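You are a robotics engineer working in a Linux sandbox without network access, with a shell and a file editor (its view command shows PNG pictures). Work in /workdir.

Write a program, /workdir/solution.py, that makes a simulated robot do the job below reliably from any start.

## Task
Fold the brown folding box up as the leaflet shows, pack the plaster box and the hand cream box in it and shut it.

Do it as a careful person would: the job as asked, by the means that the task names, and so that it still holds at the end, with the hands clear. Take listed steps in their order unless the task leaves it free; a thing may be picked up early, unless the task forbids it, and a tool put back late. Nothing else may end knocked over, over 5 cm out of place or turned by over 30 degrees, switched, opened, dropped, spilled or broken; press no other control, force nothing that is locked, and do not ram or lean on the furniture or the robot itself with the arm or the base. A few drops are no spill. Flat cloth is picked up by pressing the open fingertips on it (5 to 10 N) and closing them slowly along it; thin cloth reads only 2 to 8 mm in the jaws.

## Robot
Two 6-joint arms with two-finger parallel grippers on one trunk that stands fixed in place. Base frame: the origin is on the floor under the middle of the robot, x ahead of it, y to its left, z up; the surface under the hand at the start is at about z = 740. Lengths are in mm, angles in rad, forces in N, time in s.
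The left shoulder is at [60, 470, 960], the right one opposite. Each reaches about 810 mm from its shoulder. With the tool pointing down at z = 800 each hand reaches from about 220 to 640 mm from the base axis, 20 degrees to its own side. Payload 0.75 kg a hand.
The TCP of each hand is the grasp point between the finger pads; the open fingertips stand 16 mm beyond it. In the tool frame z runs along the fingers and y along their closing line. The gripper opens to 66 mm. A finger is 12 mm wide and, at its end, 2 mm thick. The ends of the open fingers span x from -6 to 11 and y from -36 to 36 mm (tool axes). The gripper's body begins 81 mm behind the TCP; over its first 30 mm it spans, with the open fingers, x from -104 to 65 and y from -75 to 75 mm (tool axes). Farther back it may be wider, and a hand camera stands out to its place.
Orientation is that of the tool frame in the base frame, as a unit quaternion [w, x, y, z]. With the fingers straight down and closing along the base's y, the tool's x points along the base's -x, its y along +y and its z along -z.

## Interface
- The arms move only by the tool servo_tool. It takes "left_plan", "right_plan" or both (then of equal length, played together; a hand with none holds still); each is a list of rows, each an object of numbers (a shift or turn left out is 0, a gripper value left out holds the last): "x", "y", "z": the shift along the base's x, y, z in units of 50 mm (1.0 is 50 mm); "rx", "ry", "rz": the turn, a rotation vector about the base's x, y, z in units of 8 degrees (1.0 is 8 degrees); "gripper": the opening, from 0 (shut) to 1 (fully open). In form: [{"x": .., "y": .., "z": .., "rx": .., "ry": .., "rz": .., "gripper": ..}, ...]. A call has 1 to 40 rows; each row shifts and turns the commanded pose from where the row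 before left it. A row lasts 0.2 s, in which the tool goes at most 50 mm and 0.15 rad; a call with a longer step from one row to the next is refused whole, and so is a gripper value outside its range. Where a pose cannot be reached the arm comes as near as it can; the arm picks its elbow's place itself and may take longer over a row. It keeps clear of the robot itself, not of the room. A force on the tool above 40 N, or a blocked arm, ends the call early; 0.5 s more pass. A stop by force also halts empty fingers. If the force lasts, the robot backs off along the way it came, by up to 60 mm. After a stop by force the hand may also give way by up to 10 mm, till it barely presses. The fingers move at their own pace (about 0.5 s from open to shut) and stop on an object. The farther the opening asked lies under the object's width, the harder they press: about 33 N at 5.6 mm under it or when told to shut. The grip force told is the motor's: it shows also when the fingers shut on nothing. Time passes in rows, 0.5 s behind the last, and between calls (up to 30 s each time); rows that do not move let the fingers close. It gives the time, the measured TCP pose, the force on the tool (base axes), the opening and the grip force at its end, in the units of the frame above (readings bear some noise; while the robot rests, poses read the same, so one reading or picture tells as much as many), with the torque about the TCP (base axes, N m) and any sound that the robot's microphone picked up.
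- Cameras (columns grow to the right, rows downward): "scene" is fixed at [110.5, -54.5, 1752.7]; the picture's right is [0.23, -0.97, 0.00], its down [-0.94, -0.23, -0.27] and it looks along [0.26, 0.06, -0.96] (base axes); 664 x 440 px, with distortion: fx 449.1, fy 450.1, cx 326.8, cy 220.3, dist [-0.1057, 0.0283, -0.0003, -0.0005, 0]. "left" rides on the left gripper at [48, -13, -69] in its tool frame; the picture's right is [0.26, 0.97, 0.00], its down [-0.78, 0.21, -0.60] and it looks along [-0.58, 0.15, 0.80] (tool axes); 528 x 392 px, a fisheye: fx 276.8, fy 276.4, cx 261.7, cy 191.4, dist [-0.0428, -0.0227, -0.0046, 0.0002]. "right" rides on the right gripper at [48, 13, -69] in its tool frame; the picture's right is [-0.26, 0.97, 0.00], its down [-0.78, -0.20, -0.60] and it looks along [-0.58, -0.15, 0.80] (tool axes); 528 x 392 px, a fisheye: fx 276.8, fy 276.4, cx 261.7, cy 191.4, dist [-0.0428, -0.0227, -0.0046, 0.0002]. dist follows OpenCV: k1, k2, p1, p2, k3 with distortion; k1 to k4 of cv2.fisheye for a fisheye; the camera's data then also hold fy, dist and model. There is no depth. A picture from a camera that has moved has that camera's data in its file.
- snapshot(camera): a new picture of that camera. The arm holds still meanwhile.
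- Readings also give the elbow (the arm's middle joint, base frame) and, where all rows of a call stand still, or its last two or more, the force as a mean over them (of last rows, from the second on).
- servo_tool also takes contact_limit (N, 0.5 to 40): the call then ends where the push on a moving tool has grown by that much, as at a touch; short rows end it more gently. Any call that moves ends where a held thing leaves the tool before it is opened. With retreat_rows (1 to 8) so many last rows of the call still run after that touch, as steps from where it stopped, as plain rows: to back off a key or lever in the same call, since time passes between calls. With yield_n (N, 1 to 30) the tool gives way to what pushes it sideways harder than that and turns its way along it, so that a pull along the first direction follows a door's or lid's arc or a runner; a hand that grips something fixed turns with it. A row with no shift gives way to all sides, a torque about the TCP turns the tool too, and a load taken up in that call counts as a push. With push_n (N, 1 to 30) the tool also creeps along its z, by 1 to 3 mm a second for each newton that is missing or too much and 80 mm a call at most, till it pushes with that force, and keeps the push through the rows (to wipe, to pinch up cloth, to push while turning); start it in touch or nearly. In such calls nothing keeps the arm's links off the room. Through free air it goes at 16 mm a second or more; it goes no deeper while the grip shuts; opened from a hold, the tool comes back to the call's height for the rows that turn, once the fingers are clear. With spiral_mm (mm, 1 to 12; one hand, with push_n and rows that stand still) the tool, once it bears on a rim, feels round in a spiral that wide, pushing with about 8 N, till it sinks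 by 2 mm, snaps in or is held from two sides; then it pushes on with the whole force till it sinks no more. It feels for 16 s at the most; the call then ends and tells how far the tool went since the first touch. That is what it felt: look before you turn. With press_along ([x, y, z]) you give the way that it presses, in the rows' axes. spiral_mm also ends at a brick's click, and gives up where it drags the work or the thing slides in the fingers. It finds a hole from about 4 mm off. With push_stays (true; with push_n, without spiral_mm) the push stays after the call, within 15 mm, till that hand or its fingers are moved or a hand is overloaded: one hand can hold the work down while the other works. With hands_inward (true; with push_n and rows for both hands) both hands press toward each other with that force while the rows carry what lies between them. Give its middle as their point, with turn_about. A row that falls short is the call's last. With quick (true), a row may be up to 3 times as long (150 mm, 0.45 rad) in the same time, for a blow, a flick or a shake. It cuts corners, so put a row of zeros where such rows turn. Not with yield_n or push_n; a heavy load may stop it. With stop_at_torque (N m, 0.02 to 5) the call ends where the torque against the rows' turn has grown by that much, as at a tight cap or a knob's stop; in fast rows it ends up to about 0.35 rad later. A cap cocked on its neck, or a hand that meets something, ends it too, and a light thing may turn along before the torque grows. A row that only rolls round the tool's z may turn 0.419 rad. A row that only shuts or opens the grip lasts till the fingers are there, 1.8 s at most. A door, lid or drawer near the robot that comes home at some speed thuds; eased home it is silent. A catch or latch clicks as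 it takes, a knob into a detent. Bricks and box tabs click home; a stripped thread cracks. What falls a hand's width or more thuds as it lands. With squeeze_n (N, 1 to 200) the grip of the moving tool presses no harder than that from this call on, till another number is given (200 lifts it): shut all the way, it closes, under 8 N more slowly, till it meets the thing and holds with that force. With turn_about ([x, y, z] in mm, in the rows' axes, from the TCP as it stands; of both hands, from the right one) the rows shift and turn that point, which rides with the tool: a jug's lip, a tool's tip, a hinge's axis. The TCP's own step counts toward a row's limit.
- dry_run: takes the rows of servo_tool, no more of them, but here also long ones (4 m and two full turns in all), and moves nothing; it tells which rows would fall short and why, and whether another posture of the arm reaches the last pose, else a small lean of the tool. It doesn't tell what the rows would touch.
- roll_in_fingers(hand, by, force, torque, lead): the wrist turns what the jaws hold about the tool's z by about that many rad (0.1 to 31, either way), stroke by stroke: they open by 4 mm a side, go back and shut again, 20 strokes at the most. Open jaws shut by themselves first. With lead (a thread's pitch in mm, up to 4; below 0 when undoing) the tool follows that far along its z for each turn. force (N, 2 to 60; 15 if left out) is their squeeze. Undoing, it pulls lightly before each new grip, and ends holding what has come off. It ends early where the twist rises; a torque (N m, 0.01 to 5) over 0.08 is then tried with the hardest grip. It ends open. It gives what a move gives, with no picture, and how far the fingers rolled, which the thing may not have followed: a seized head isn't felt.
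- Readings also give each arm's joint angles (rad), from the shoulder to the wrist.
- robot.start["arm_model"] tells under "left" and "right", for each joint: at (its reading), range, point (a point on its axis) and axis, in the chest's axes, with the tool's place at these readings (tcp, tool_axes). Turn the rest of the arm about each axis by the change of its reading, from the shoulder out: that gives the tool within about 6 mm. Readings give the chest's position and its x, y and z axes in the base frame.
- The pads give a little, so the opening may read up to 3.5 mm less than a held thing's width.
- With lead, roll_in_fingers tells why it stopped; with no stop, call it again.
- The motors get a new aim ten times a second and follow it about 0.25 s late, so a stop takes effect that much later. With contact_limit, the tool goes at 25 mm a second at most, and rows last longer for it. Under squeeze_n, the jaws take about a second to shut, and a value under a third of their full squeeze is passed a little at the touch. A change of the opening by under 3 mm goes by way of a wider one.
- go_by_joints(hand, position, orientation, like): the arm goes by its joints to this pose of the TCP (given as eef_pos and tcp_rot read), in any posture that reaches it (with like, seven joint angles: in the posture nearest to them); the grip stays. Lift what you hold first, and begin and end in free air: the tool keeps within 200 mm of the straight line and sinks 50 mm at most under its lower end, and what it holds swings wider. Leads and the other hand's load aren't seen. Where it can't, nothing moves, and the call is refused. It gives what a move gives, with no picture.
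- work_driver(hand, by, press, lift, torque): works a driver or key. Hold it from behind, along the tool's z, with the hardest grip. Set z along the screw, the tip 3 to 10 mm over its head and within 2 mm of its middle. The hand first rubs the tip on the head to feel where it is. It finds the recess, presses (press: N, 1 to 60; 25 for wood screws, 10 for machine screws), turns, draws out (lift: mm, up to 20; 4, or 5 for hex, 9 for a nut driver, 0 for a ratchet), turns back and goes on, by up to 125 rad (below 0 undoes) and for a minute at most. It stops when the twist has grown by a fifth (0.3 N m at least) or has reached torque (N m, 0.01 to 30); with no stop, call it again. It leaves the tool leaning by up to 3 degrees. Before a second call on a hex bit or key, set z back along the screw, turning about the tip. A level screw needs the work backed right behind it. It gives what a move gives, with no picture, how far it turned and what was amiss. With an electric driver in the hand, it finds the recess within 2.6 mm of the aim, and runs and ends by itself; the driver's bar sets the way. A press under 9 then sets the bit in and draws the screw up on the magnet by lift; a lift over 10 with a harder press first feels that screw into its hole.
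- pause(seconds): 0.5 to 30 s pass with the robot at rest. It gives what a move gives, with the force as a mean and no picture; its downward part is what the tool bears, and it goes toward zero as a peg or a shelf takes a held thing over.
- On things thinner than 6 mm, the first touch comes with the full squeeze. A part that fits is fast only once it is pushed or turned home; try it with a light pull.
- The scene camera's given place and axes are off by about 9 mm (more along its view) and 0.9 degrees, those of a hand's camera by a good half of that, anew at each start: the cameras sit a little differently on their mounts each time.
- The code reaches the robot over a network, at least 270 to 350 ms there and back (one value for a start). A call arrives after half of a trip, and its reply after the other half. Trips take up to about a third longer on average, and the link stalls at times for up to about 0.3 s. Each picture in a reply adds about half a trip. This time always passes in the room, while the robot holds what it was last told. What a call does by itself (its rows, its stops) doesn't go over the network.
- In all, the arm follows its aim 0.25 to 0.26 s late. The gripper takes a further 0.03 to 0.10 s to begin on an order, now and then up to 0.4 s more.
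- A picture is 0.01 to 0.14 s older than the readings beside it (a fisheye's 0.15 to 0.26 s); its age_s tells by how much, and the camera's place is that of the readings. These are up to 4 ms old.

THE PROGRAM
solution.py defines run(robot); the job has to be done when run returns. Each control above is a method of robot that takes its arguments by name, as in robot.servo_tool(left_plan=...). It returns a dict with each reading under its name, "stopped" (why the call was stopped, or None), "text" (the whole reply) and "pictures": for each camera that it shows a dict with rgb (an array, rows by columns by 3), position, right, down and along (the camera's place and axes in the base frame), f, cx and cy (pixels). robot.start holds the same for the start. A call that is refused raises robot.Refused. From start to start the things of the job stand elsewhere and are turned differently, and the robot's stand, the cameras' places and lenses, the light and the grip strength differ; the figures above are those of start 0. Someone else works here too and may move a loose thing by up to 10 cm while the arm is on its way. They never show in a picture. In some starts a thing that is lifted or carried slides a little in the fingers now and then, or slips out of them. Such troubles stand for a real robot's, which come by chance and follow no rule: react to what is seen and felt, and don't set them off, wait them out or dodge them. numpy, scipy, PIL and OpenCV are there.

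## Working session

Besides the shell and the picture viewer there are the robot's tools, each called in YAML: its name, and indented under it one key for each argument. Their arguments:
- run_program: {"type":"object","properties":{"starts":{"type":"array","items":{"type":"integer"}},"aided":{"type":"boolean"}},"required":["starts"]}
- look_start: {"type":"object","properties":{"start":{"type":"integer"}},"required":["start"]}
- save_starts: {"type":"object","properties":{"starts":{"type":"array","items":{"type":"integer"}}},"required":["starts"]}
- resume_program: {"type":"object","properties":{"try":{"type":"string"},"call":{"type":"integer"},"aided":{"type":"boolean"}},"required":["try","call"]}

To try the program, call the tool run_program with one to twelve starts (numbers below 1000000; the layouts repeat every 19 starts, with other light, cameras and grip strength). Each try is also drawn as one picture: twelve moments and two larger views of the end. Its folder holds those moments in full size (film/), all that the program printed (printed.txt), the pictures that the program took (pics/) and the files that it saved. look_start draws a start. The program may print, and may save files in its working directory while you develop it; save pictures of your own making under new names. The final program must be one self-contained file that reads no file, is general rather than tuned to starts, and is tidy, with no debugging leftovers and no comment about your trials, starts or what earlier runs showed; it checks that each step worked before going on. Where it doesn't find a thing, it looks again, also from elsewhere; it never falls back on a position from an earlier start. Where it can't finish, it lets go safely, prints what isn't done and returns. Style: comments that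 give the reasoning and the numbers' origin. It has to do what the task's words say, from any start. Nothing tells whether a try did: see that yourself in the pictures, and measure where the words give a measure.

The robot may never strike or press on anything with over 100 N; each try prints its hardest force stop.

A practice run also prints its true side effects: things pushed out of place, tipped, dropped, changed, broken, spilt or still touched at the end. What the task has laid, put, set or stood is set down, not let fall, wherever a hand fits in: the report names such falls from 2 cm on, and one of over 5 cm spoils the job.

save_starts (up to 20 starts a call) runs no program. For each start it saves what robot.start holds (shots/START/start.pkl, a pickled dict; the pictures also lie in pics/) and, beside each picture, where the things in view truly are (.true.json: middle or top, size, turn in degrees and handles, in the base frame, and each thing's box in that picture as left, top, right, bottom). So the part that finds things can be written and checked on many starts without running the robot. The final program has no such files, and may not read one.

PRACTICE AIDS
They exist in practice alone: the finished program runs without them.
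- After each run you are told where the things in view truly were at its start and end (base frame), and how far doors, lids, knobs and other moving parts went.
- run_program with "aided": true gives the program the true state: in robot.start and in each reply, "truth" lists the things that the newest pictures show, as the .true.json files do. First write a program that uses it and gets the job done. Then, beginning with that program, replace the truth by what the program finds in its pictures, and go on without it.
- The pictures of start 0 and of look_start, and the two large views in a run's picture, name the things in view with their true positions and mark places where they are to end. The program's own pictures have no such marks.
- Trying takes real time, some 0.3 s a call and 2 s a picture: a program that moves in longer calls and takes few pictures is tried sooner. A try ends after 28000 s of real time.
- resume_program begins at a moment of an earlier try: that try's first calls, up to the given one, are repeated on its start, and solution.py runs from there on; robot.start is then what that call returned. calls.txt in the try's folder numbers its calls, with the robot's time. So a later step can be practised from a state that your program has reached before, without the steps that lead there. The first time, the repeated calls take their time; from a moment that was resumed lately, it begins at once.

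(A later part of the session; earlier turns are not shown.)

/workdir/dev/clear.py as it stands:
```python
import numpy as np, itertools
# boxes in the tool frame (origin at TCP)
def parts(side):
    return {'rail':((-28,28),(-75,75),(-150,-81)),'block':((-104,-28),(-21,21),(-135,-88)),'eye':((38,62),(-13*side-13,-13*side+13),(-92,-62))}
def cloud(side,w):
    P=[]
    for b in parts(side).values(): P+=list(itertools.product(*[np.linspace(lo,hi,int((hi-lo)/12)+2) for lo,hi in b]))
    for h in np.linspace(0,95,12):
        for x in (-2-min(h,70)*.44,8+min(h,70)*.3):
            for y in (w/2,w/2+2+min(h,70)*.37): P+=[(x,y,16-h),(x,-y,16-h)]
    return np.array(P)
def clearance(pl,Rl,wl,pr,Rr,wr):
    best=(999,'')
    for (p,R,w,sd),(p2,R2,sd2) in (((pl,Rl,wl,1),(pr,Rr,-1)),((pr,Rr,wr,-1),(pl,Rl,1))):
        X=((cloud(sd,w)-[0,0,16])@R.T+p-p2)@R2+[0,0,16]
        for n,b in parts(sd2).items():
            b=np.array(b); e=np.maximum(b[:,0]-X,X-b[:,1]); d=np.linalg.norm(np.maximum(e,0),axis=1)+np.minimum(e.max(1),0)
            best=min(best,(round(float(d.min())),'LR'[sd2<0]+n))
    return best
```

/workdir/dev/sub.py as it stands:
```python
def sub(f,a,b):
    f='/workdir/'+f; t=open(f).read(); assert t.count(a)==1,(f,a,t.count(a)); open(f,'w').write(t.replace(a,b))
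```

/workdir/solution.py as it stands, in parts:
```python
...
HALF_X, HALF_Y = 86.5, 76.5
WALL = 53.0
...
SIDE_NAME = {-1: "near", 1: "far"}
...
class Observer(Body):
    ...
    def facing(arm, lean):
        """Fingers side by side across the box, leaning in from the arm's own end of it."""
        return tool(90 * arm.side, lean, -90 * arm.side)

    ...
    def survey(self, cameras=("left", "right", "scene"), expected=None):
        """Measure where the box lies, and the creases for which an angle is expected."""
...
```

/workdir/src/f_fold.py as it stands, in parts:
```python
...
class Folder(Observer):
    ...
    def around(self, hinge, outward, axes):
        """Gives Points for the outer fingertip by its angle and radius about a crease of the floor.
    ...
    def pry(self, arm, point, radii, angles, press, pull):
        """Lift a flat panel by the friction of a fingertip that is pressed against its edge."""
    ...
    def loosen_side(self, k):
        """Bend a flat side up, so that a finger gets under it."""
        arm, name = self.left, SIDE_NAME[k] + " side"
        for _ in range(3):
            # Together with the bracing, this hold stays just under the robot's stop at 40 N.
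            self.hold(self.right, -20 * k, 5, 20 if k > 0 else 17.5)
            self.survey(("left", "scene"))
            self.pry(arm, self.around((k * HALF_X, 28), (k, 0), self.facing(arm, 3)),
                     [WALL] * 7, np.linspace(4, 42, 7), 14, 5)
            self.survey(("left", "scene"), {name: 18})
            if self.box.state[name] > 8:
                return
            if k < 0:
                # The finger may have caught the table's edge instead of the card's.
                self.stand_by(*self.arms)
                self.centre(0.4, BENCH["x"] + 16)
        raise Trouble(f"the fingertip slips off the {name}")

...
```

View /workdir/tmp/a.png

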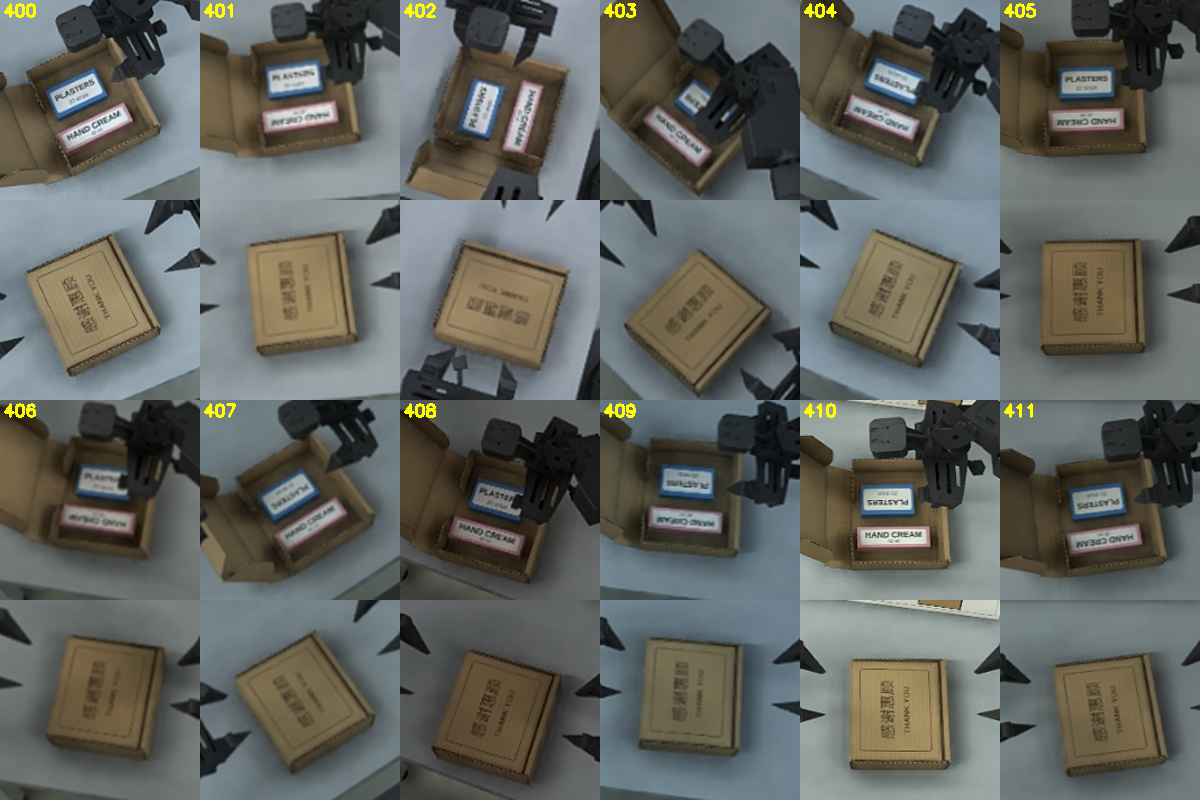

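```bash
cd /workdir; cat tmp/sol_full.py; cat dev/tracer.py | head -150; A=130 B=156 W=230 dev/lg 095_start100 | cut -c1-230
```

```text
import sys; sys.path.insert(0,'/workdir/dev')
from tracer import *
def run(robot):
    spy=Spy(robot); spy.guard(lambda:Traced(spy).go())
"""dev: run a Job with a trace of truth after each call"""
import sys,pickle,io,traceback,time; sys.path[:0]=['/workdir/src','/workdir/dev']
import numpy as np, cv2
from kin0 import boxpose
from clear import clearance
try: from h_job import *
except ImportError: from f_fold import *; Job=Folder
import e_eyes
np.set_printoptions(precision=1,suppress=True,linewidth=200)
TN={n:'box '+n.replace('near','left').replace('far','right').replace('wing','lid wing').replace('flap','lid flap') for n in HINGES}
SH={n:''.join(w[0] for w in n.split()).upper() if ' ' in n and n[:3] in('nea','far') else n.replace('wall','').strip() for n in HINGES}
FMIN=12; Arm.halted=False
def ints(v): return '('+','.join(str(int(round(x))) for x in v)+')'
class Spy:
    def __init__(s,robot): s.r=robot; s.start=robot.start; s.Refused=robot.Refused; s.n=0; s.out=open('log.txt','w'); s.log=[]; s.T={}; s.shown={}; s.job=None; s.last={}; s.pose=None; s.t0=time.time(); s.take(robot.start)
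    def p(s,*a): print(s.n,*a,file=s.out,flush=True)
    def take(s,r):
        T={t['name'].replace('brown folding ',''):t for t in r.get('truth') or []}; s.T|=T
        if 'box' in T: c,R=boxpose(T); s.pose=np.r_[(c+R@[0,1.5,0])[:2],np.degrees(turn_vector(R)[2])]
    def true(s): return {n:s.T[TN[n]]['now'] for n in HINGES if TN[n] in s.T}|({} if s.pose is None else dict(zip(('x','y','yaw'),s.pose)))
    def changes(s):
        o=[]; t=s.true()
        for n in HINGES:
            if n in t and abs(t[n]-s.shown.get(n,0))>1.5: o.append(f'{SH[n]}={t[n]:.0f}'); s.shown[n]=t[n]
        if s.pose is not None:
            v=np.r_[s.pose,s.T['box']['tilt']]
            if abs(v-s.shown.get('pose',0)).max()>1.9: o.append('box'+ints(v)); s.shown['pose']=v
        for n in GOODS:
            if n in s.T:
                v=np.r_[s.T[n]['centre'],s.T[n]['yaw'],s.T[n].get('tilt',0)]-[0,0,740,0,0]
                if abs(v-s.shown.get(n,0)).max()>2.5: o.append(n.split()[-2]+ints(v)); s.shown[n]=v
        return ' '.join(o)
    def where(s):
        st=[f for f in traceback.extract_stack() if '/src/' in f.filename and 'b_arm' not in f.filename and f.name not in('braced','look','survey')]
        return f'{st[-1].name}:{st[-1].lineno}' if st else ''
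    def __getattr__(s,name):
        if name.startswith('__'): raise AttributeError(name)
        def f(**kw):
            s.n+=1; r=getattr(s.r,name)(**kw); s.take(r); j=s.job
            if 'left_eef_pos' in r: s.last={k:v for k,v in r.items() if k not in('pictures','truth')}
            extra=[l for l in r['text'].split('\n') if not l.startswith(('clock','left_','right_','chest','left joints','right joints','taken','stops so far'))]
            o=[]
            if name=='snapshot':
                pic=dict(r['pictures'][kw['camera']]); pic['rgb']=cv2.imencode('.jpg',pic['rgb'],[cv2.IMWRITE_JPEG_QUALITY,97,cv2.IMWRITE_JPEG_SAMPLING_FACTOR,cv2.IMWRITE_JPEG_SAMPLING_FACTOR_444])[1]
                s.log.append(dict(n=s.n,cam=kw['camera'],tag=s.where(),pic=pic,true=s.true(),T=dict(s.T),read=s.last))
            elif j and name in('servo_tool','pause'):
                for a in j.arms: a.reading=r
                for a in j.arms:
                    if a.name+'_plan' in kw:
                        A=j.box.axes(); p=a.pose()[0]; o.append(f'{a.name[0].upper()}{ints(j.box.from_base(p))} e{ints((p-a.goal.place)@A)} F{ints(a.force()@A)} w{a.width():.{int(a.width()<13)}f}'+(f' g{r[a.name+"_gripper_force"]:.0f}' if r[a.name+'_gripper_force']>2 else ''))
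                    elif np.linalg.norm(a.force())>FMIN: o.append(f'[{a.name[0].upper()}{ints(a.force())}]')
                c=clearance(*j.left.pose(),j.left.width(),*j.right.pose(),j.right.width())
                if c[0]<8: o.append(f'NEAR{c}')
            ch=s.changes()
            if s.where().startswith(('seat','lock')) and 'front wall' in s.true():
                t=s.true(); f,a,b=t['front wall'],t['wall top'],t['inner wall']; ch+=f' tab y{-53*cosd(f)-7*cosd(f+a)-53*cosd(f+a+b):.1f} z{1.5+53*sind(f)+7*sind(f+a)+53*sind(f+a+b):.2f}'
            if extra or ch or (o and not s.where().startswith(('stand_by','park','calib'))): s.p(s.where(),*o,ch,*(['!',' | '.join(extra)[:130]] if extra else []))
            return r
        return f
    def dump(s,job):
        f=io.BytesIO(); P=pickle.Pickler(f); P.persistent_id=lambda o:'spy' if o is s else None
        for a in job.arms: a.reading={k:v for k,v in a.reading.items() if k not in('pictures','truth')}
        P.dump(job); return f.getvalue()
    def mark(s,name): open(f'state{s.n}.pkl','wb').write(s.dump(s.job)); s.p('== MARK',name,f't={time.time()-s.t0:.0f}')
    def load(s,run,n):
        U=pickle.Unpickler(open(f'/workdir/runs/{run}/state{n}.pkl','rb')); U.persistent_load=lambda i:s; s.n=n; s.job=U.load(); return s.job
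    def guard(s,fn):
        try: fn()
        except Exception as e: s.p('EXC',repr(e),[f'{t.name}:{t.lineno}' for t in traceback.extract_tb(e.__traceback__)][2:])
        finally: pickle.dump(s.log,open('log.pkl','wb')); s.p('END',{SH.get(k,k):round(v) for k,v in s.true().items()})
LAST={}
def spyfit(*a,_f=fit): LAST['fit']=_f(*a); return LAST['fit']
import g_pack; e_eyes.fit=g_pack.fit=spyfit
class Traced(Job):
    def __init__(s,spy): super().__init__(spy); spy.job=s
    def report(s,tag,names):
        t=s.robot.true(); st=s.box.state; ok,n,sd=LAST['fit']
        s.robot.p('  ',tag,'err',np.array([st[k]-t.get(k,0) for k in('x','y','yaw')]),*[f'{SH[k]} {st[k]:.0f}/{t.get(k,-99):.0f}~{d:.0f}' for k,d in zip(names,sd[3:])],*[f'{a}/{b}' for a,b in zip(ok,n)])
    def survey(s,cameras=("left","right","scene"),expected=None):
        before=s.robot.dump(s); n0=len(s.robot.log)
        try: return super().survey(cameras,expected)
        finally:
            s.report('see',expected or {}); s.robot.log[-1]|=dict(survey=dict(job=before,count=len(s.robot.log)-n0,expected=expected),after=dict(s.box.state))
    def calibrate(s,count):
        try: return super().calibrate(count)
        finally: s.report('cal',{}); s.robot.p('   off',*[np.degrees(a.offsets) for a in s.arms])
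    def gerr(s,g):
        t=s.robot.T.get(g.name)
        return np.r_[g.state['x']-t['centre'][0],g.state['y']-t['centre'][1],(g.state['yaw']-t['yaw']+90)%180-90] if t else ints([g.state[k] for k in BENCH])
    def pinpoint(s,g):
        before=s.robot.dump(s); n=len(s.robot.log); r=super().pinpoint(g); ok,m,sd=LAST['fit']; s.robot.log[n]|=dict(pin=dict(job=before,name=g.name,after=dict(g.state)))
        s.robot.p('   pin',r,s.gerr(g),f'{ok[0]}/{m[0]}',sd); return r
    def seek(s,t,a):
        super().seek(t,a)
        if t is not s.box: s.robot.p('   seek',t.name[:4],s.gerr(t))
    def plan(s,g,spots):
        r=super().plan(g,spots); s.robot.p('   plan',g.name[:4],round(g.state['yaw']),ints(r[0]),ints([r[1][k] for k in BENCH])); return r
    def let_go(s):
        e=sys.exception(); s.robot.p('TROUBLE',repr(e)[:120],[f'{t.name}:{t.lineno}' for t in traceback.extract_tb(e.__traceback__) if 'b_arm' not in t.filename and '/src/' in t.filename][1:]); s.troubles=getattr(s,'troubles',0)+1
        if s.troubles>MAXT[0]: raise SystemError('enough')
        super().let_go()
    def go(s,first=0,last=99):
        for i,st in list(enumerate(s.steps()))[first:last+1]:
            if not s.attempt(st,i==0): return s.robot.p('GAVE UP',st.words)
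            s.robot.mark(f'{i} {st.words}')
MAXT=[3]
## /workdir/runs/095_start100
132    see err [-2.1 -5.5  0.2] NS 96/96~0 NFE -45/-44~1 NBE -38/-40~1 125/127 134/134 215/219
132 == MARK 1 raise the near side t=221
133 hold:69 R(-23,1,12) e(-3,-2,-2) F(-3,-4,1) 
134 hold:71 R(-19,3,5) e(1,1,3) F(1,4,25) box(396,78,2,0)
136    see err [-2.  -5.5 -0. ] 89/89 203/209
137 pry:99 L(112,31,13) e(-1,0,0) F(2,-1,1) w64 [R(2,4,24)] 
138 pry:100 L(105,30,5) e(-2,-1,2) F(13,3,0) g4 R(-21,1,5) e(1,0,3) F(-14,-2,20) 
139 pry:102 L(68,17,25) e(-25,-14,-13) F(5,-3,-2) w64 R(-21,1,5) e(1,0,3) F(-7,1,26) NEAR(6, 'Lrail') FS=10
140 pry:104 [R(-8,1,29)] NEAR(6, 'Lrail') 
141 pry:105 L(106,30,41) e(2,-1,0) F(-6,3,0) w64 R(-21,1,5) e(1,0,3) F(4,6,28) 
143    see err [-2.8 -5.7 -0. ] FS 11/10~2 84/87 174/181
144 hold:69 R(-21,-30,14) e(-1,-2,0) F(4,5,-2) 
145 hold:71 R(-20,-26,5) e(0,2,3) F(1,4,20) 
146 raise_side:146 L(111,54,10) e(1,1,2) F(6,-3,-2) w64 R(-20,-26,5) e(0,2,3) F(-3,0,19) 
147 raise_side:147 L(70,53,50) e(3,0,5) F(8,-1,1) w65 R(-20,-26,5) e(0,2,3) F(-2,3,24) FS=75
148 raise_side:148 L(24,53,28) e(7,0,10) F(11,-5,8) g4 R(-20,-26,5) e(0,2,3) F(-2,3,23) FS=142 FFE=-15 FBE=-15
149 raise_side:155 L(23,53,25) e(6,0,13) F(2,4,23) w64 [R(-1,5,21)] FS=148 FFE=-28 FBE=-28
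150 raise_side:155 L(19,52,17) e(2,-1,11) F(-4,10,25) w65 [R(-1,3,22)] FS=160 FFE=-76 FBE=-72
151 raise_side:156 [L(-5,9,27)] [R(-2,1,24)] 
152 raise_side:157 L(56,53,94) e(2,0,2) F(0,0,-2) R(-20,-27,5) e(0,1,3) F(4,3,27) FS=96 FFE=-44 FBE=-40
156    see err [-2.8 -5.9  0.1] FS 96/96~0 FFE -44/-44~1 FBE -40/-40~3 126/127 129/129 194/229
156 == MARK 2 raise the far side t=264
Trying to raise the near side: stopped in row 4 (right hand): the force on the tool passed its limit at 40 N (the readings are from after the stop); the commanded pose is now the measured one.
```

```bash
cd /workdir/dev; python3 - <<'E'
from sub import sub
sub('src/f_fold.py',"""            # Together with the bracing, this hold stays just under the robot's stop at 40 N.
            self.hold(self.right, -20 * k, 5, 20 if k > 0 else 17.5)
            self.survey(("left", "scene"))
            self.pry(arm, self.around((k * HALF_X, 28), (k, 0), self.facing(arm, 3)),
                     [WALL] * 7, np.linspace(4, 42, 7), 14, 5)
""","""            self.hold(self.right, -20 * k, 5, hold)
            self.survey(("left", "scene"))
            self.pry(arm, self.around((k * HALF_X, 28), (k, 0), self.facing(arm, 3)),
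                     [WALL] * 7, np.linspace(4, 42, 7), press, 5)
""")
sub('src/f_fold.py',"""        arm, name = self.left, SIDE_NAME[k] + " side"
        for _ in range(3):
            self.hold(self.right, -20 * k, 5, hold)""","""        arm, name = self.left, SIDE_NAME[k] + " side"
        # At the near side the joints' friction adds to both forces, and the robot stops at 40 N.
        hold, press = (15, 12.5) if k < 0 else (20, 17)
        for _ in range(3):
            self.hold(self.right, -20 * k, 5, hold)""")
E
cd ..; sed 's/go()/go(0,2)/' tmp/sol_full.py > solution.py; cat solution.py
```

```text
import sys; sys.path.insert(0,'/workdir/dev')
from tracer import *
def run(robot):
    spy=Spy(robot); spy.guard(lambda:Traced(spy).go(0,2))
```

run_program:
  starts: [408,410,100,104,102,103]
  aided: true

```text
start 408: the program ran to its end; ended at 329 s after 127 calls; force stops 0; side effects: none; picture: runs/097_start408/film.png
truly, at the start (base frame, mm): brown folding box middle [422.0, 66.0, 741.0], turned 4.0 degrees; plaster box middle [495.0, -320.0, 751.0], turned -171.0 degrees; brown folding box inside top [422.0, 68.0, 743.0], turned 4.0 degrees; hand cream box middle [576.0, -211.0, 753.0], turned 147.0 degrees; brown folding box left back ear middle [302.0, 161.0, 741.0], turned to 0.0 degrees (shut 90.0, open 0.0); brown folding box left side middle [309.0, 59.0, 741.0], turned to -0.0 degrees (shut 90.0, open 0.0); brown folding box back wall middle [415.0, 169.0, 741.0], turned to -0.0 degrees (shut 90.0, open 0.0); brown folding box left lid wing middle [307.0, 263.0, 741.0], turned to 0.0 degrees (shut 90.0, open 0.0); brown folding box lid middle [409.0, 267.0, 741.0], turned to 0.0 degrees (shut 90.0, open 0.0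); brown folding box inner wall middle [432.0, -96.0, 741.0], turned to -0.0 degrees (shut 90.0, open 0.0); brown folding box left front ear middle [316.0, -44.0, 741.0], turned to -0.0 degrees (shut 90.0, open 0.0); yellow-taped parcel middle [388.0, -435.0, 761.0], turned -93.0 degrees; brown folding box front wall middle [428.0, -37.0, 741.0], turned to -0.0 degrees (shut 90.0, open 0.0); brown folding box wall top middle [430.0, -67.0, 741.0], turned to -0.0 degrees (shut 90.0, open 0.0); brown folding box right back ear middle [528.0, 175.0, 741.0], turned to 0.0 degrees (shut 90.0, open 0.0); brown folding box right side middle [535.0, 73.0, 741.0], turned to -0.0 degrees (shut 90.0, open 0.0)
truly, at the end (base frame, mm): brown folding box middle [390.0, 68.0, 741.0], turned 3.0 degrees; plaster box middle [495.0, -320.0, 751.0], turned -171.0 degrees; brown folding box inside top [390.0, 70.0, 743.0], turned 3.0 degrees; hand cream box middle [576.0, -211.0, 753.0], turned 147.0 degrees; brown folding box wall top middle [397.0, -65.0, 742.0], turned to -0.0 degrees (shut 90.0, open 0.0); brown folding box back wall middle [384.0, 171.0, 742.0], turned to 0.1 degrees (shut 90.0, open 0.0); brown folding box front wall middle [395.0, -35.0, 742.0], turned to 0.0 degrees (shut 90.0, open 0.0); brown folding box inner wall middle [399.0, -94.0, 742.0], turned to 0.0 degrees (shut 90.0, open 0.0); brown folding box right back ear middle [488.0, 169.0, 770.0], turned to -42.1 degrees (shut 90.0, open 0.0); brown folding box right front ear middle [499.0, -20.0, 770.0], turned to -44.0 degrees (shut 90.0, open 0.0); brown folding box left front ear middle [291.0, -32.0, 770.0], turned to -43.3 degrees (shut 90.0, open 0.0); brown folding box left back ear middle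 [282.0, 158.0, 770.0], turned to -40.0 degrees (shut 90.0, open 0.0); brown folding box lid middle [379.0, 269.0, 742.0], turned to -0.1 degrees (shut 90.0, open 0.0); brown folding box right side middle [473.0, 73.0, 768.0], turned to 95.7 degrees (shut 90.0, open 0.0); brown folding box right lid wing middle [481.0, 278.0, 742.0], turned to 0.0 degrees (shut 90.0, open 0.0); brown folding box left side middle [306.0, 64.0, 768.0], turned to 95.2 degrees (shut 90.0, open 0.0)
truly, parts that move: brown folding box left back ear turns from 90 (shut) to 0 (open) degrees: 0 at the start, -71.4 to 0 on the way, -40 at the end; brown folding box left side turns from 90 (shut) to 0 (open) degrees: -0 at the start, -0.1 to 160.4 on the way, 95.2 at the end; brown folding box back wall turns from 90 (shut) to 0 (open) degrees: -0 at the start, -0 to 0.2 on the way, 0.1 at the end; brown folding box left lid wing turns from 90 (shut) to 0 (open) degrees: 0 at the start, 0 to 0.1 on the way, 0.1 at the end; brown folding box lid turns from 90 (shut) to 0 (open) degrees: 0 at the start, -0.2 to 0 on the way, -0.1 at the end; brown folding box inner wall turns from 90 (shut) to 0 (open) degrees: -0 at the start, -0 to -0 on the way, 0 at the end; brown folding box left front ear turns from 90 (shut) to 0 (open) degrees: -0 at the start, -76.8 to -0 on the way, -43.3 at the end; brown folding box front wall turns from 90 (shut) to 0 (open) degrees: -0 at the start, -0 to -0 on the way, 0 at the end

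start 410: the program ran to its end; ended at 375 s after 157 calls; force stops 0; side effects: none; picture: runs/097_start410/film.png
truly, at the start (base frame, mm): brown folding box middle [403.0, 170.0, 741.0], turned 10.0 degrees; plaster box middle [489.0, -129.0, 751.0], turned 141.0 degrees; brown folding box inside top [403.0, 171.0, 743.0], turned 10.0 degrees; hand cream box middle [372.0, -137.0, 753.0], turned -65.0 degrees; brown folding box left side middle [291.0, 150.0, 741.0], turned to -0.0 degrees (shut 90.0, open 0.0); brown folding box left front ear middle [309.0, 49.0, 741.0], turned to -0.0 degrees (shut 90.0, open 0.0); brown folding box left back ear middle [274.0, 251.0, 741.0], turned to 0.0 degrees (shut 90.0, open 0.0); brown folding box front wall middle [421.0, 68.0, 741.0], turned to -0.0 degrees (shut 90.0, open 0.0); brown folding box back wall middle [385.0, 271.0, 741.0], turned to -0.0 degrees (shut 90.0, open 0.0); brown folding box inner wall middle [431.0, 9.0, 741.0], turned to -0.0 degrees (shut 90.0, open 0.0); brown folding box wall top middle [426.0, 38.0, 741.0], turned to -0.0 degrees (shut 90.0, open 0.0); yellow-taped parcel middle [338.0, -335.0, 761.0], turned -93.0 degrees; brown folding box right side middle [514.0, 189.0, 741.0], turned to -0.0 degrees (shut 90.0, open 0.0); brown folding box left lid wing middle [267.0, 353.0, 741.0], turned to 0.0 degrees (shut 90.0, open 0.0); brown folding box right front ear middle [532.0, 88.0, 741.0], turned to -0.0 degrees (shut 90.0, open 0.0); brown folding box lid middle [368.0, 368.0, 741.0], turned to 0.0 degrees (shut 90.0, open 0.0)
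truly, at the end (base frame, mm): brown folding box middle [393.0, 76.0, 741.0], turned 1.0 degrees; plaster box middle [537.0, -177.0, 751.0], turned 134.0 degrees; brown folding box inside top [393.0, 78.0, 743.0], turned 1.0 degrees; hand cream box middle [339.0, -205.0, 753.0], turned -31.0 degrees; brown folding box wall top middle [396.0, -57.0, 742.0], turned to -0.0 degrees (shut 90.0, open 0.0); brown folding box back wall middle [391.0, 180.0, 742.0], turned to 0.1 degrees (shut 90.0, open 0.0); brown folding box front wall middle [395.0, -27.0, 742.0], turned to 0.0 degrees (shut 90.0, open 0.0); brown folding box inner wall middle [397.0, -86.0, 742.0], turned to 0.0 degrees (shut 90.0, open 0.0); brown folding box right back ear middle [494.0, 174.0, 770.0], turned to -40.4 degrees (shut 90.0, open 0.0); brown folding box left back ear middle [287.0, 170.0, 769.0], turned to -39.7 degrees (shut 90.0, open 0.0); brown folding box left front ear middle [290.0, -20.0, 769.0], turned to -43.7 degrees (shut 90.0, open 0.0); brown folding box lid middle [388.0, 278.0, 742.0], turned to -0.1 degrees (shut 90.0, open 0.0); brown folding box right front ear middle [499.0, -16.0, 770.0], turned to -43.3 degrees (shut 90.0, open 0.0); brown folding box right side middle [477.0, 78.0, 768.0], turned to 95.5 degrees (shut 90.0, open 0.0); brown folding box left side middle [308.0, 74.0, 768.0], turned to 93.7 degrees (shut 90.0, open 0.0); brown folding box right lid wing middle [491.0, 283.0, 742.0], turned to 0.1 degrees (shut 90.0, open 0.0)
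truly, parts that move: brown folding box left side turns from 90 (shut) to 0 (open) degrees: -0 at the start, -0 to 160.6 on the way, 93.7 at the end; brown folding box left front ear turns from 90 (shut) to 0 (open) degrees: -0 at the start, -77.3 to -0 on the way, -43.7 at the end; brown folding box left back ear turns from 90 (shut) to 0 (open) degrees: 0 at the start, -71 to 0.1 on the way, -39.7 at the end; brown folding box front wall turns from 90 (shut) to 0 (open) degrees: -0 at the start, -0.1 to -0 on the way, 0 at the end; brown folding box back wall turns from 90 (shut) to 0 (open) degrees: -0 at the start, -0 to 0.2 on the way, 0.1 at the end; brown folding box inner wall turns from 90 (shut) to 0 (open) degrees: -0 at the start, -0 to -0 on the way, 0 at the end; brown folding box wall top turns from 90 (shut) to 0 (open) degrees: -0 at the start, -0 to -0 on the way, -0 at the end; brown folding box right side turns from 90 (shut) to 0 (open) degrees: -0 at the start, -0 to 160.4 on the way, 95.5 at the end

start 100: the program ran to its end; ended at 372 s after 141 calls; force stops 0; side effects: none; picture: runs/097_start100/film.png
truly, at the start (base frame, mm): brown folding box middle [391.0, 131.0, 741.0], turned 18.0 degrees; plaster box middle [535.0, -159.0, 751.0], turned 93.0 degrees; brown folding box inside top [390.0, 133.0, 743.0], turned 18.0 degrees; hand cream box middle [371.0, -178.0, 753.0], turned 66.0 degrees; brown folding box left front ear middle [314.0, -1.0, 741.0], turned to -0.0 degrees (shut 90.0, open 0.0); brown folding box inner wall middle [440.0, -23.0, 741.0], turned to -0.0 degrees (shut 90.0, open 0.0); yellow-taped parcel middle [338.0, -335.0, 761.0], turned -93.0 degrees; brown folding box wall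 top middle [431.0, 5.0, 741.0], turned to -0.0 degrees (shut 90.0, open 0.0); brown folding box front wall middle [422.0, 33.0, 741.0], turned to -0.0 degrees (shut 90.0, open 0.0); brown folding box left side middle [283.0, 97.0, 741.0], turned to -0.0 degrees (shut 90.0, open 0.0); brown folding box left back ear middle [252.0, 195.0, 741.0], turned to 0.0 degrees (shut 90.0, open 0.0); brown folding box back wall middle [359.0, 230.0, 741.0], turned to -0.0 degrees (shut 90.0, open 0.0); brown folding box right side middle [499.0, 166.0, 741.0], turned to -0.0 degrees (shut 90.0, open 0.0); brown folding box left lid wing middle [231.0, 295.0, 741.0], turned to 0.0 degrees (shut 90.0, open 0.0); brown folding box lid middle [330.0, 323.0, 741.0], turned to 0.0 degrees (shut 90.0, open 0.0); orange-taped parcel middle [338.0, -428.0, 766.0], turned -87.0 degrees
truly, at the end (base frame, mm): brown folding box middle [393.0, 78.0, 741.0], turned 2.0 degrees; plaster box middle [535.0, -159.0, 751.0], turned 93.0 degrees; brown folding box inside top [392.0, 79.0, 743.0], turned 2.0 degrees; hand cream box middle [386.0, -203.0, 753.0], turned 14.0 degrees; brown folding box back wall middle [388.0, 181.0, 742.0], turned to 0.0 degrees (shut 90.0, open 0.0); brown folding box wall top middle [398.0, -55.0, 742.0], turned to -0.1 degrees (shut 90.0, open 0.0); brown folding box front wall middle [397.0, -26.0, 742.0], turned to 0.1 degrees (shut 90.0, open 0.0); brown folding box inner wall middle [400.0, -85.0, 742.0], turned to 0.1 degrees (shut 90.0, open 0.0); brown folding box right back ear middle [491.0, 178.0, 770.0], turned to -40.1 degrees (shut 90.0, open 0.0); brown folding box left back ear middle [285.0, 169.0, 770.0], turned to -40.6 degrees (shut 90.0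, open 0.0); brown folding box left front ear middle [292.0, -21.0, 770.0], turned to -44.0 degrees (shut 90.0, open 0.0); brown folding box lid middle [384.0, 279.0, 742.0], turned to -0.0 degrees (shut 90.0, open 0.0); brown folding box right front ear middle [501.0, -12.0, 770.0], turned to -43.8 degrees (shut 90.0, open 0.0); brown folding box right side middle [476.0, 81.0, 768.0], turned to 95.5 degrees (shut 90.0, open 0.0); brown folding box left side middle [308.0, 74.0, 768.0], turned to 95.0 degrees (shut 90.0, open 0.0); brown folding box left lid wing middle [282.0, 278.0, 742.0], turned to 0.1 degrees (shut 90.0, open 0.0)
truly, parts that move: brown folding box left front ear turns from 90 (shut) to 0 (open) degrees: -0 at the start, -77.8 to -0 on the way, -44 at the end; brown folding box inner wall turns from 90 (shut) to 0 (open) degrees: -0 at the start, -0 to 0.1 on the way, 0.1 at the end; brown folding box wall top turns from 90 (shut) to 0 (open) degrees: -0 at the start, -0.1 to -0 on the way, -0.1 at the end; brown folding box front wall turns from 90 (shut) to 0 (open) degrees: -0 at the start, -0 to 0.1 on the way, 0.1 at the end; brown folding box left side turns from 90 (shut) to 0 (open) degrees: -0 at the start, -0 to 160.7 on the way, 95 at the end; brown folding box left back ear turns from 90 (shut) to 0 (open) degrees: 0 at the start, -72.2 to 0.1 on the way, -40.6 at the end; brown folding box back wall turns from 90 (shut) to 0 (open) degrees: -0 at the start, -0 to 0.2 on the way, 0 at the end; brown folding box right side turns from 90 (shut) to 0 (open) degrees: -0 at the start, -0 to 160.6 on the way, 95.5 at the end

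start 104: the program ran to its end; ended at 345 s after 132 calls; force stops 0; side effects: none; picture: runs/097_start104/film.png
truly, at the start (base frame, mm): brown folding box middle [422.0, 66.0, 741.0], turned 4.0 degrees; plaster box middle [495.0, -320.0, 751.0], turned -171.0 degrees; brown folding box inside top [422.0, 68.0, 743.0], turned 4.0 degrees; hand cream box middle [576.0, -211.0, 753.0], turned 147.0 degrees; brown folding box left side middle [309.0, 59.0, 741.0], turned to -0.0 degrees (shut 90.0, open 0.0); brown folding box left back ear middle [302.0, 161.0, 741.0], turned to 0.0 degrees (shut 90.0, open 0.0); brown folding box left front ear middle [316.0, -44.0, 741.0], turned to -0.0 degrees (shut 90.0, open 0.0); brown folding box back wall middle [415.0, 169.0, 741.0], turned to -0.0 degrees (shut 90.0, open 0.0); brown folding box front wall middle [428.0, -37.0, 741.0], turned to -0.0 degrees (shut 90.0, open 0.0); yellow-taped parcel middle [388.0, -435.0, 761.0], turned -93.0 degrees; brown folding box wall top middle [430.0, -67.0, 741.0], turned to -0.0 degrees (shut 90.0, open 0.0); brown folding box inner wall middle [432.0, -96.0, 741.0], turned to -0.0 degrees (shut 90.0, open 0.0); brown folding box right side middle [535.0, 73.0, 741.0], turned to -0.0 degrees (shut 90.0, open 0.0); brown folding box left lid wing middle [307.0, 263.0, 741.0], turned to 0.0 degrees (shut 90.0, open 0.0); brown folding box right back ear middle [528.0, 175.0, 741.0], turned to 0.0 degrees (shut 90.0, open 0.0); brown folding box lid middle [409.0, 267.0, 741.0], turned to 0.0 degrees (shut 90.0, open 0.0)
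truly, at the end (base frame, mm): brown folding box middle [390.0, 70.0, 741.0], turned 2.0 degrees; plaster box middle [495.0, -320.0, 751.0], turned -171.0 degrees; brown folding box inside top [390.0, 72.0, 743.0], turned 2.0 degrees; hand cream box middle [576.0, -211.0, 753.0], turned 147.0 degrees; brown folding box wall top middle [395.0, -63.0, 742.0], turned to -0.0 degrees (shut 90.0, open 0.0); brown folding box front wall middle [394.0, -33.0, 742.0], turned to 0.0 degrees (shut 90.0, open 0.0); brown folding box back wall middle [386.0, 174.0, 742.0], turned to 0.1 degrees (shut 90.0, open 0.0); brown folding box inner wall middle [397.0, -92.0, 742.0], turned to 0.0 degrees (shut 90.0, open 0.0); brown folding box right front ear middle [498.0, -20.0, 770.0], turned to -43.9 degrees (shut 90.0, open 0.0); brown folding box left back ear middle [283.0, 161.0, 770.0], turned to -40.6 degrees (shut 90.0, open 0.0); brown folding box right back ear middle [489.0, 170.0, 770.0], turned to -42.1 degrees (shut 90.0, open 0.0); brown folding box left front ear middle [290.0, -28.0, 770.0], turned to -43.8 degrees (shut 90.0, open 0.0); brown folding box lid middle [382.0, 271.0, 742.0], turned to -0.1 degrees (shut 90.0, open 0.0); brown folding box left side middle [306.0, 67.0, 768.0], turned to 95.4 degrees (shut 90.0, open 0.0); brown folding box right side middle [474.0, 74.0, 768.0], turned to 95.6 degrees (shut 90.0, open 0.0); brown folding box left lid wing middle [279.0, 270.0, 742.0], turned to 0.1 degrees (shut 90.0, open 0.0)
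truly, parts that move: brown folding box left side turns from 90 (shut) to 0 (open) degrees: -0 at the start, -0 to 160.7 on the way, 95.4 at the end; brown folding box left back ear turns from 90 (shut) to 0 (open) degrees: 0 at the start, -72.5 to 0 on the way, -40.6 at the end; brown folding box left front ear turns from 90 (shut) to 0 (open) degrees: -0 at the start, -77.5 to -0 on the way, -43.8 at the end; brown folding box back wall turns from 90 (shut) to 0 (open) degrees: -0 at the start, -0 to 0.2 on the way, 0.1 at the end; brown folding box front wall turns from 90 (shut) to 0 (open) degrees: -0 at the start, -0 to -0 on the way, 0 at the end; brown folding box wall top turns from 90 (shut) to 0 (open) degrees: -0 at the start, -0.1 to -0 on the way, -0 at the end; brown folding box inner wall turns from 90 (shut) to 0 (open) degrees: -0 at the start, -0 to 0.1 on the way, 0 at the end; brown folding box right side turns from 90 (shut) to 0 (open) degrees: -0 at the start, -0 to 160.6 on the way, 95.6 at the end

start 102: the program ran to its end; ended at 335 s after 126 calls; force stops 0; side effects: none; picture: runs/097_start102/film.png
truly, at the start (base frame, mm): brown folding box middle [423.0, -5.0, 741.0], turned -16.0 degrees; plaster box middle [566.0, -283.0, 751.0], turned -97.0 degrees; brown folding box inside top [424.0, -4.0, 743.0], turned -16.0 degrees; hand cream box middle [392.0, -302.0, 753.0], turned 133.0 degrees; brown folding box left side middle [314.0, 26.0, 741.0], turned to -0.0 degrees (shut 90.0, open 0.0); yellow-taped parcel middle [338.0, -435.0, 761.0], turned -93.0 degrees; brown folding box left back ear middle [343.0, 124.0, 741.0], turned to 0.0 degrees (shut 90.0, open 0.0); brown folding box back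 wall middle [452.0, 94.0, 741.0], turned to -0.0 degrees (shut 90.0, open 0.0); brown folding box left front ear middle [286.0, -73.0, 741.0], turned to -0.0 degrees (shut 90.0, open 0.0); brown folding box front wall middle [395.0, -105.0, 741.0], turned to -0.0 degrees (shut 90.0, open 0.0); orange-taped parcel middle [338.0, -528.0, 766.0], turned -87.0 degrees; brown folding box wall top middle [387.0, -133.0, 741.0], turned to -0.0 degrees (shut 90.0, open 0.0); brown folding box left lid wing middle [381.0, 219.0, 741.0], turned to 0.0 degrees (shut 90.0, open 0.0); brown folding box right side middle [532.0, -36.0, 741.0], turned to -0.0 degrees (shut 90.0, open 0.0); brown folding box inner wall middle [379.0, -162.0, 741.0], turned to -0.0 degrees (shut 90.0, open 0.0); brown folding box lid middle [479.0, 188.0, 741.0], turned to 0.0 degrees (shut 90.0, open 0.0)
truly, at the end (base frame, mm): brown folding box middle [396.0, 71.0, 741.0], turned 1.0 degrees; plaster box middle [566.0, -283.0, 751.0], turned -97.0 degrees; brown folding box inside top [396.0, 73.0, 743.0], turned 1.0 degrees; hand cream box middle [392.0, -302.0, 753.0], turned 133.0 degrees; brown folding box wall top middle [398.0, -62.0, 742.0], turned to -0.1 degrees (shut 90.0, open 0.0); brown folding box front wall middle [398.0, -32.0, 742.0], turned to 0.0 degrees (shut 90.0, open 0.0); brown folding box back wall middle [394.0, 174.0, 742.0], turned to 0.0 degrees (shut 90.0, open 0.0); brown folding box inner wall middle [399.0, -92.0, 742.0], turned to 0.1 degrees (shut 90.0, open 0.0); brown folding box left back ear middle [291.0, 164.0, 770.0], turned to -40.8 degrees (shut 90.0, open 0.0); brown folding box left front ear middle [293.0, -25.0, 770.0], turned to -43.5 degrees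 (shut 90.0, open 0.0); brown folding box right back ear middle [497.0, 168.0, 770.0], turned to -40.6 degrees (shut 90.0, open 0.0); brown folding box right front ear middle [501.0, -22.0, 770.0], turned to -43.1 degrees (shut 90.0, open 0.0); brown folding box lid middle [392.0, 272.0, 742.0], turned to -0.1 degrees (shut 90.0, open 0.0); brown folding box left side middle [312.0, 69.0, 768.0], turned to 95.3 degrees (shut 90.0, open 0.0); brown folding box right side middle [480.0, 72.0, 768.0], turned to 95.3 degrees (shut 90.0, open 0.0); brown folding box left lid wing middle [290.0, 274.0, 742.0], turned to 0.1 degrees (shut 90.0, open 0.0)
truly, parts that move: brown folding box left side turns from 90 (shut) to 0 (open) degrees: -0 at the start, -0 to 160.5 on the way, 95.3 at the end; brown folding box left back ear turns from 90 (shut) to 0 (open) degrees: 0 at the start, -72.5 to 0.2 on the way, -40.8 at the end; brown folding box back wall turns from 90 (shut) to 0 (open) degrees: -0 at the start, -0 to 0.2 on the way, 0 at the end; brown folding box left front ear turns from 90 (shut) to 0 (open) degrees: -0 at the start, -77.1 to -0 on the way, -43.5 at the end; brown folding box front wall turns from 90 (shut) to 0 (open) degrees: -0 at the start, -0 to 0.1 on the way, 0 at the end; brown folding box wall top turns from 90 (shut) to 0 (open) degrees: -0 at the start, -0.2 to 0.2 on the way, -0.1 at the end; brown folding box left lid wing turns from 90 (shut) to 0 (open) degrees: 0 at the start, 0 to 0.1 on the way, 0.1 at the end; brown folding box right side turns from 90 (shut) to 0 (open) degrees: -0 at the start, -0 to 160.3 on the way, 95.3 at the end

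start 103: the program ran to its end; ended at 400 s after 162 calls; force stops 0; side effects: none; picture: runs/097_start103/film.png
truly, at the start (base frame, mm): brown folding box middle [420.0, 134.0, 741.0], turned -33.0 degrees; plaster box middle [509.0, -188.0, 751.0], turned -29.0 degrees; brown folding box inside top [421.0, 135.0, 743.0], turned -33.0 degrees; hand cream box middle [346.0, -104.0, 753.0], turned 2.0 degrees; brown folding box inner wall middle [332.0, -3.0, 741.0], turned to -0.0 degrees (shut 90.0, open 0.0); brown folding box left side middle [325.0, 195.0, 741.0], turned to -0.0 degrees (shut 90.0, open 0.0); brown folding box left front ear middle [270.0, 108.0, 741.0], turned to -0.0 degrees (shut 90.0, open 0.0); brown folding box wall top middle [348.0, 22.0, 741.0], turned to -0.0 degrees (shut 90.0, open 0.0); yellow-taped parcel middle [338.0, -335.0, 761.0], turned -93.0 degrees; brown folding box front wall middle [364.0, 47.0, 741.0], turned to -0.0 degrees (shut 90.0, open 0.0); brown folding box right front ear middle [460.0, -13.0, 741.0], turned to -0.0 degrees (shut 90.0, open 0.0); brown folding box left back ear middle [380.0, 281.0, 741.0], turned to 0.0 degrees (shut 90.0, open 0.0); brown folding box back wall middle [476.0, 221.0, 741.0], turned to -0.0 degrees (shut 90.0, open 0.0); brown folding box right side middle [515.0, 73.0, 741.0], turned to -0.0 degrees (shut 90.0, open 0.0); orange-taped parcel middle [338.0, -428.0, 766.0], turned -87.0 degrees; brown folding box left lid wing middle [444.0, 361.0, 741.0], turned to 0.0 degrees (shut 90.0, open 0.0)
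truly, at the end (base frame, mm): brown folding box middle [380.0, 75.0, 741.0], turned 2.0 degrees; plaster box middle [509.0, -188.0, 751.0], turned -29.0 degrees; brown folding box inside top [380.0, 77.0, 743.0], turned 2.0 degrees; hand cream box middle [342.0, -205.0, 753.0], turned 0.0 degrees; brown folding box wall top middle [385.0, -58.0, 742.0], turned to -0.2 degrees (shut 90.0, open 0.0); brown folding box back wall middle [376.0, 178.0, 742.0], turned to 0.1 degrees (shut 90.0, open 0.0); brown folding box front wall middle [384.0, -28.0, 742.0], turned to 0.0 degrees (shut 90.0, open 0.0); brown folding box inner wall middle [386.0, -88.0, 742.0], turned to 0.2 degrees (shut 90.0, open 0.0); brown folding box right back ear middle [480.0, 174.0, 770.0], turned to -41.1 degrees (shut 90.0, open 0.0); brown folding box right front ear middle [487.0, -16.0, 770.0], turned to -43.2 degrees (shut 90.0, open 0.0); brown folding box lid middle [373.0, 276.0, 742.0], turned to -0.1 degrees (shut 90.0, open 0.0); brown folding box left front ear middle [276.0, -23.0, 768.0], turned to -44.0 degrees (shut 90.0, open 0.0); brown folding box left back ear middle [271.0, 167.0, 768.0], turned to -40.4 degrees (shut 90.0, open 0.0); brown folding box right lid wing middle [475.0, 283.0, 742.0], turned to 0.2 degrees (shut 90.0, open 0.0); brown folding box right side middle [464.0, 78.0, 768.0], turned to 95.3 degrees (shut 90.0, open 0.0); brown folding box left side middle [293.0, 72.0, 768.0], turned to 89.4 degrees (shut 90.0, open 0.0)
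truly, parts that move: brown folding box inner wall turns from 90 (shut) to 0 (open) degrees: -0 at the start, -0 to 0.3 on the way, 0.2 at the end; brown folding box left side turns from 90 (shut) to 0 (open) degrees: -0 at the start, -0 to 160.8 on the way, 89.4 at the end; brown folding box left front ear turns from 90 (shut) to 0 (open) degrees: -0 at the start, -78 to 0.1 on the way, -44 at the end; brown folding box wall top turns from 90 (shut) to 0 (open) degrees: -0 at the start, -0.2 to -0 on the way, -0.2 at the end; brown folding box front wall turns from 90 (shut) to 0 (open) degrees: -0 at the start, -0 to 0.1 on the way, 0 at the end; brown folding box right front ear turns from 90 (shut) to 0 (open) degrees: -0 at the start, -76.7 to 0.1 on the way, -43.2 at the end; brown folding box left back ear turns from 90 (shut) to 0 (open) degrees: 0 at the start, -72 to 0.3 on the way, -40.4 at the end; brown folding box back wall turns from 90 (shut) to 0 (open) degrees: -0 at the start, -0.1 to 0.2 on the way, 0.1 at the end
```

```bash
cd /workdir; for d in runs/097_start*; do echo $d; grep -E "pry:10[02]|TROUBLE" $d/log.txt | sed 's/ w6[456]//g' | cut -c1-150; done; A=118 B=135 W=200 dev/lg 097_start103
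```

```text
runs/097_start100
100 pry:100 L(-106,32,4) e(1,1,1) F(-18,5,8) g5 R(21,3,4) e(1,1,3) F(10,4,22) 
101 pry:102 L(-85,31,43) e(8,0,4) F(-8,2,3) g3 R(21,3,4) e(1,0,3) F(10,5,22) NS=55
123 pry:100 L(106,29,5) e(0,-2,2) F(25,-3,5) g5 R(-19,3,5) e(1,1,3) F(-14,-2,22) 
124 pry:102 L(92,29,42) e(-1,-2,3) F(16,0,7) g5 R(-20,3,4) e(0,1,3) F(-11,-1,26) FS=44
runs/097_start102
85 pry:100 L(-105,32,3) e(1,1,0) F(-17,4,1) R(21,2,3) e(1,0,1) F(15,7,19) 
86 pry:102 L(-89,31,42) e(4,0,3) F(-12,2,4) R(21,2,3) e(1,-1,1) F(5,-2,17) NS=46
108 pry:100 L(105,31,4) e(-2,0,1) F(26,-3,6) R(-20,2,3) e(1,1,2) F(-13,2,20) 
109 pry:102 L(89,30,41) e(-4,-1,3) F(16,1,7) R(-21,1,3) e(0,0,1) F(-8,4,26) FS=45
runs/097_start103
112 pry:100 L(-107,31,3) e(0,0,0) F(-20,4,6) R(20,2,4) e(0,0,2) F(12,4,20) 
113 pry:102 L(-88,31,43) e(5,0,5) F(-15,2,6) R(21,2,4) e(1,0,2) F(7,-2,21) NS=47 box(392,76,-2,0)
144 pry:100 L(105,30,6) e(-2,-1,3) F(20,1,5) R(-19,4,5) e(1,2,3) F(-12,1,21) 
145 pry:102 L(64,17,29) e(-29,-14,-10) F(4,-3,-1) R(-19,2,4) e(1,0,3) F(-6,5,24) FS=11
runs/097_start104
91 pry:100 L(-105,32,2) e(1,1,-1) F(-17,5,2) g7 R(20,3,6) e(1,1,4) F(11,2,20) 
92 pry:102 L(-86,31,42) e(7,0,3) F(-9,0,3) g4 R(21,3,6) e(2,1,4) F(7,-2,22) NS=52
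114 pry:100 L(105,30,3) e(-2,-1,-1) F(20,0,2) g7 R(-18,4,6) e(2,2,4) F(-11,4,21) g5 
115 pry:102 L(63,17,26) e(-30,-14,-13) F(3,-2,0) R(-19,3,6) e(1,1,4) F(-3,9,28) g4 NEAR(4, 'Lrail') FS=12
runs/097_start408
85 pry:100 L(-106,32,3) e(1,1,0) F(-17,4,2) R(21,2,5) e(1,0,4) F(17,9,20) 
86 pry:102 L(-86,31,42) e(7,0,3) F(-8,0,3) R(21,1,5) e(1,-1,4) F(2,-6,18) NS=52
108 pry:100 L(105,27,3) e(-2,-4,0) F(25,-4,4) R(-19,3,6) e(1,1,4) F(-10,4,22) g5 
109 pry:102 L(92,28,40) e(-1,-3,1) F(15,1,7) R(-19,3,5) e(1,1,4) F(-8,3,28) g5 FS=43
runs/097_start410
115 pry:100 L(-106,31,5) e(0,0,1) F(-19,3,5) R(20,2,4) e(0,0,2) F(14,4,24) 
116 pry:102 L(-92,31,41) e(1,0,2) F(-15,5,7) R(21,2,4) e(1,0,2) F(6,-2,22) NS=43
138 pry:100 L(105,31,5) e(-2,0,2) F(20,0,6) R(-20,2,4) e(1,1,3) F(-12,3,21) 
139 pry:102 L(90,30,43) e(-3,-1,4) F(18,-1,8) R(-20,2,4) e(0,1,2) F(-4,7,30) FS=46
## /workdir/runs/097_start103
118 hold:69 R(20,-28,15) e(0,0,1) F(3,5,-2) 
119 hold:71 R(22,-28,4) e(2,0,3) F(1,3,20) 
120 raise_side:148 L(-109,55,7) e(1,2,-1) F(0,-1,1) R(22,-28,4) e(2,0,3) F(2,3,22) 
121 raise_side:149 L(-64,53,45) e(2,0,1) F(-5,1,-1) R(22,-27,4) e(2,0,3) F(1,-2,23) w65 NS=78
122 raise_side:150 L(-19,52,24) e(-2,-1,6) F(-14,7,24) R(22,-28,4) e(2,0,3) F(6,5,22) w65 NS=150 NFE=-35 NBE=-35
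123 raise_side:157 L(-16,53,17) e(1,0,6) F(-10,5,23) [R(6,3,23)] NS=160 NFE=-76 NBE=-72
124 raise_side:158 [L(-12,7,25)] [R(6,2,22)] NFE=-78
125 raise_side:159 L(-51,52,94) e(2,-1,1) F(-1,0,-2) R(22,-28,4) e(2,0,3) F(-2,-4,24) NS=96 NFE=-44 NBE=-40
126 stand_by:63 L(3,117,127) e(3,0,0) F(-3,0,1) R(1,-114,129) e(1,3,1) F(3,3,-2) box(394,77,-2,0)
129    see err [ 2.6 -1.   0.8] NS 96/96~0 NFE -44/-44~1 NBE -40/-40~1 128/128 139/140 192/207
129 == MARK 1 raise the near side t=189
131 slide_tray:47 R(-87,-3,24) e(-1,0,0) F(1,0,1) w39 
132 slide_tray:48 R(-86,-2,23) e(0,1,-1) F(-2,-5,0) w1.8 g34 NS=90
133 slide_tray:49 R(-86,-1,24) e(0,1,0) F(3,5,-2) w1.8 g33 box(381,76,1,0)
134 slide_tray:50 R(-86,-2,24) e(-1,1,0) F(1,4,-1) w40 
```

```bash
cd /workdir/dev; python3 - <<'E'
from sub import sub
sub('src/f_fold.py',"(15, 12.5) if k < 0 else (20, 17)","(15, 12.5) if k < 0 else (20, 16)")
E
cd ..; dev/build; cp solution.py tmp/sol_098.py
```

```text
(no output)
```

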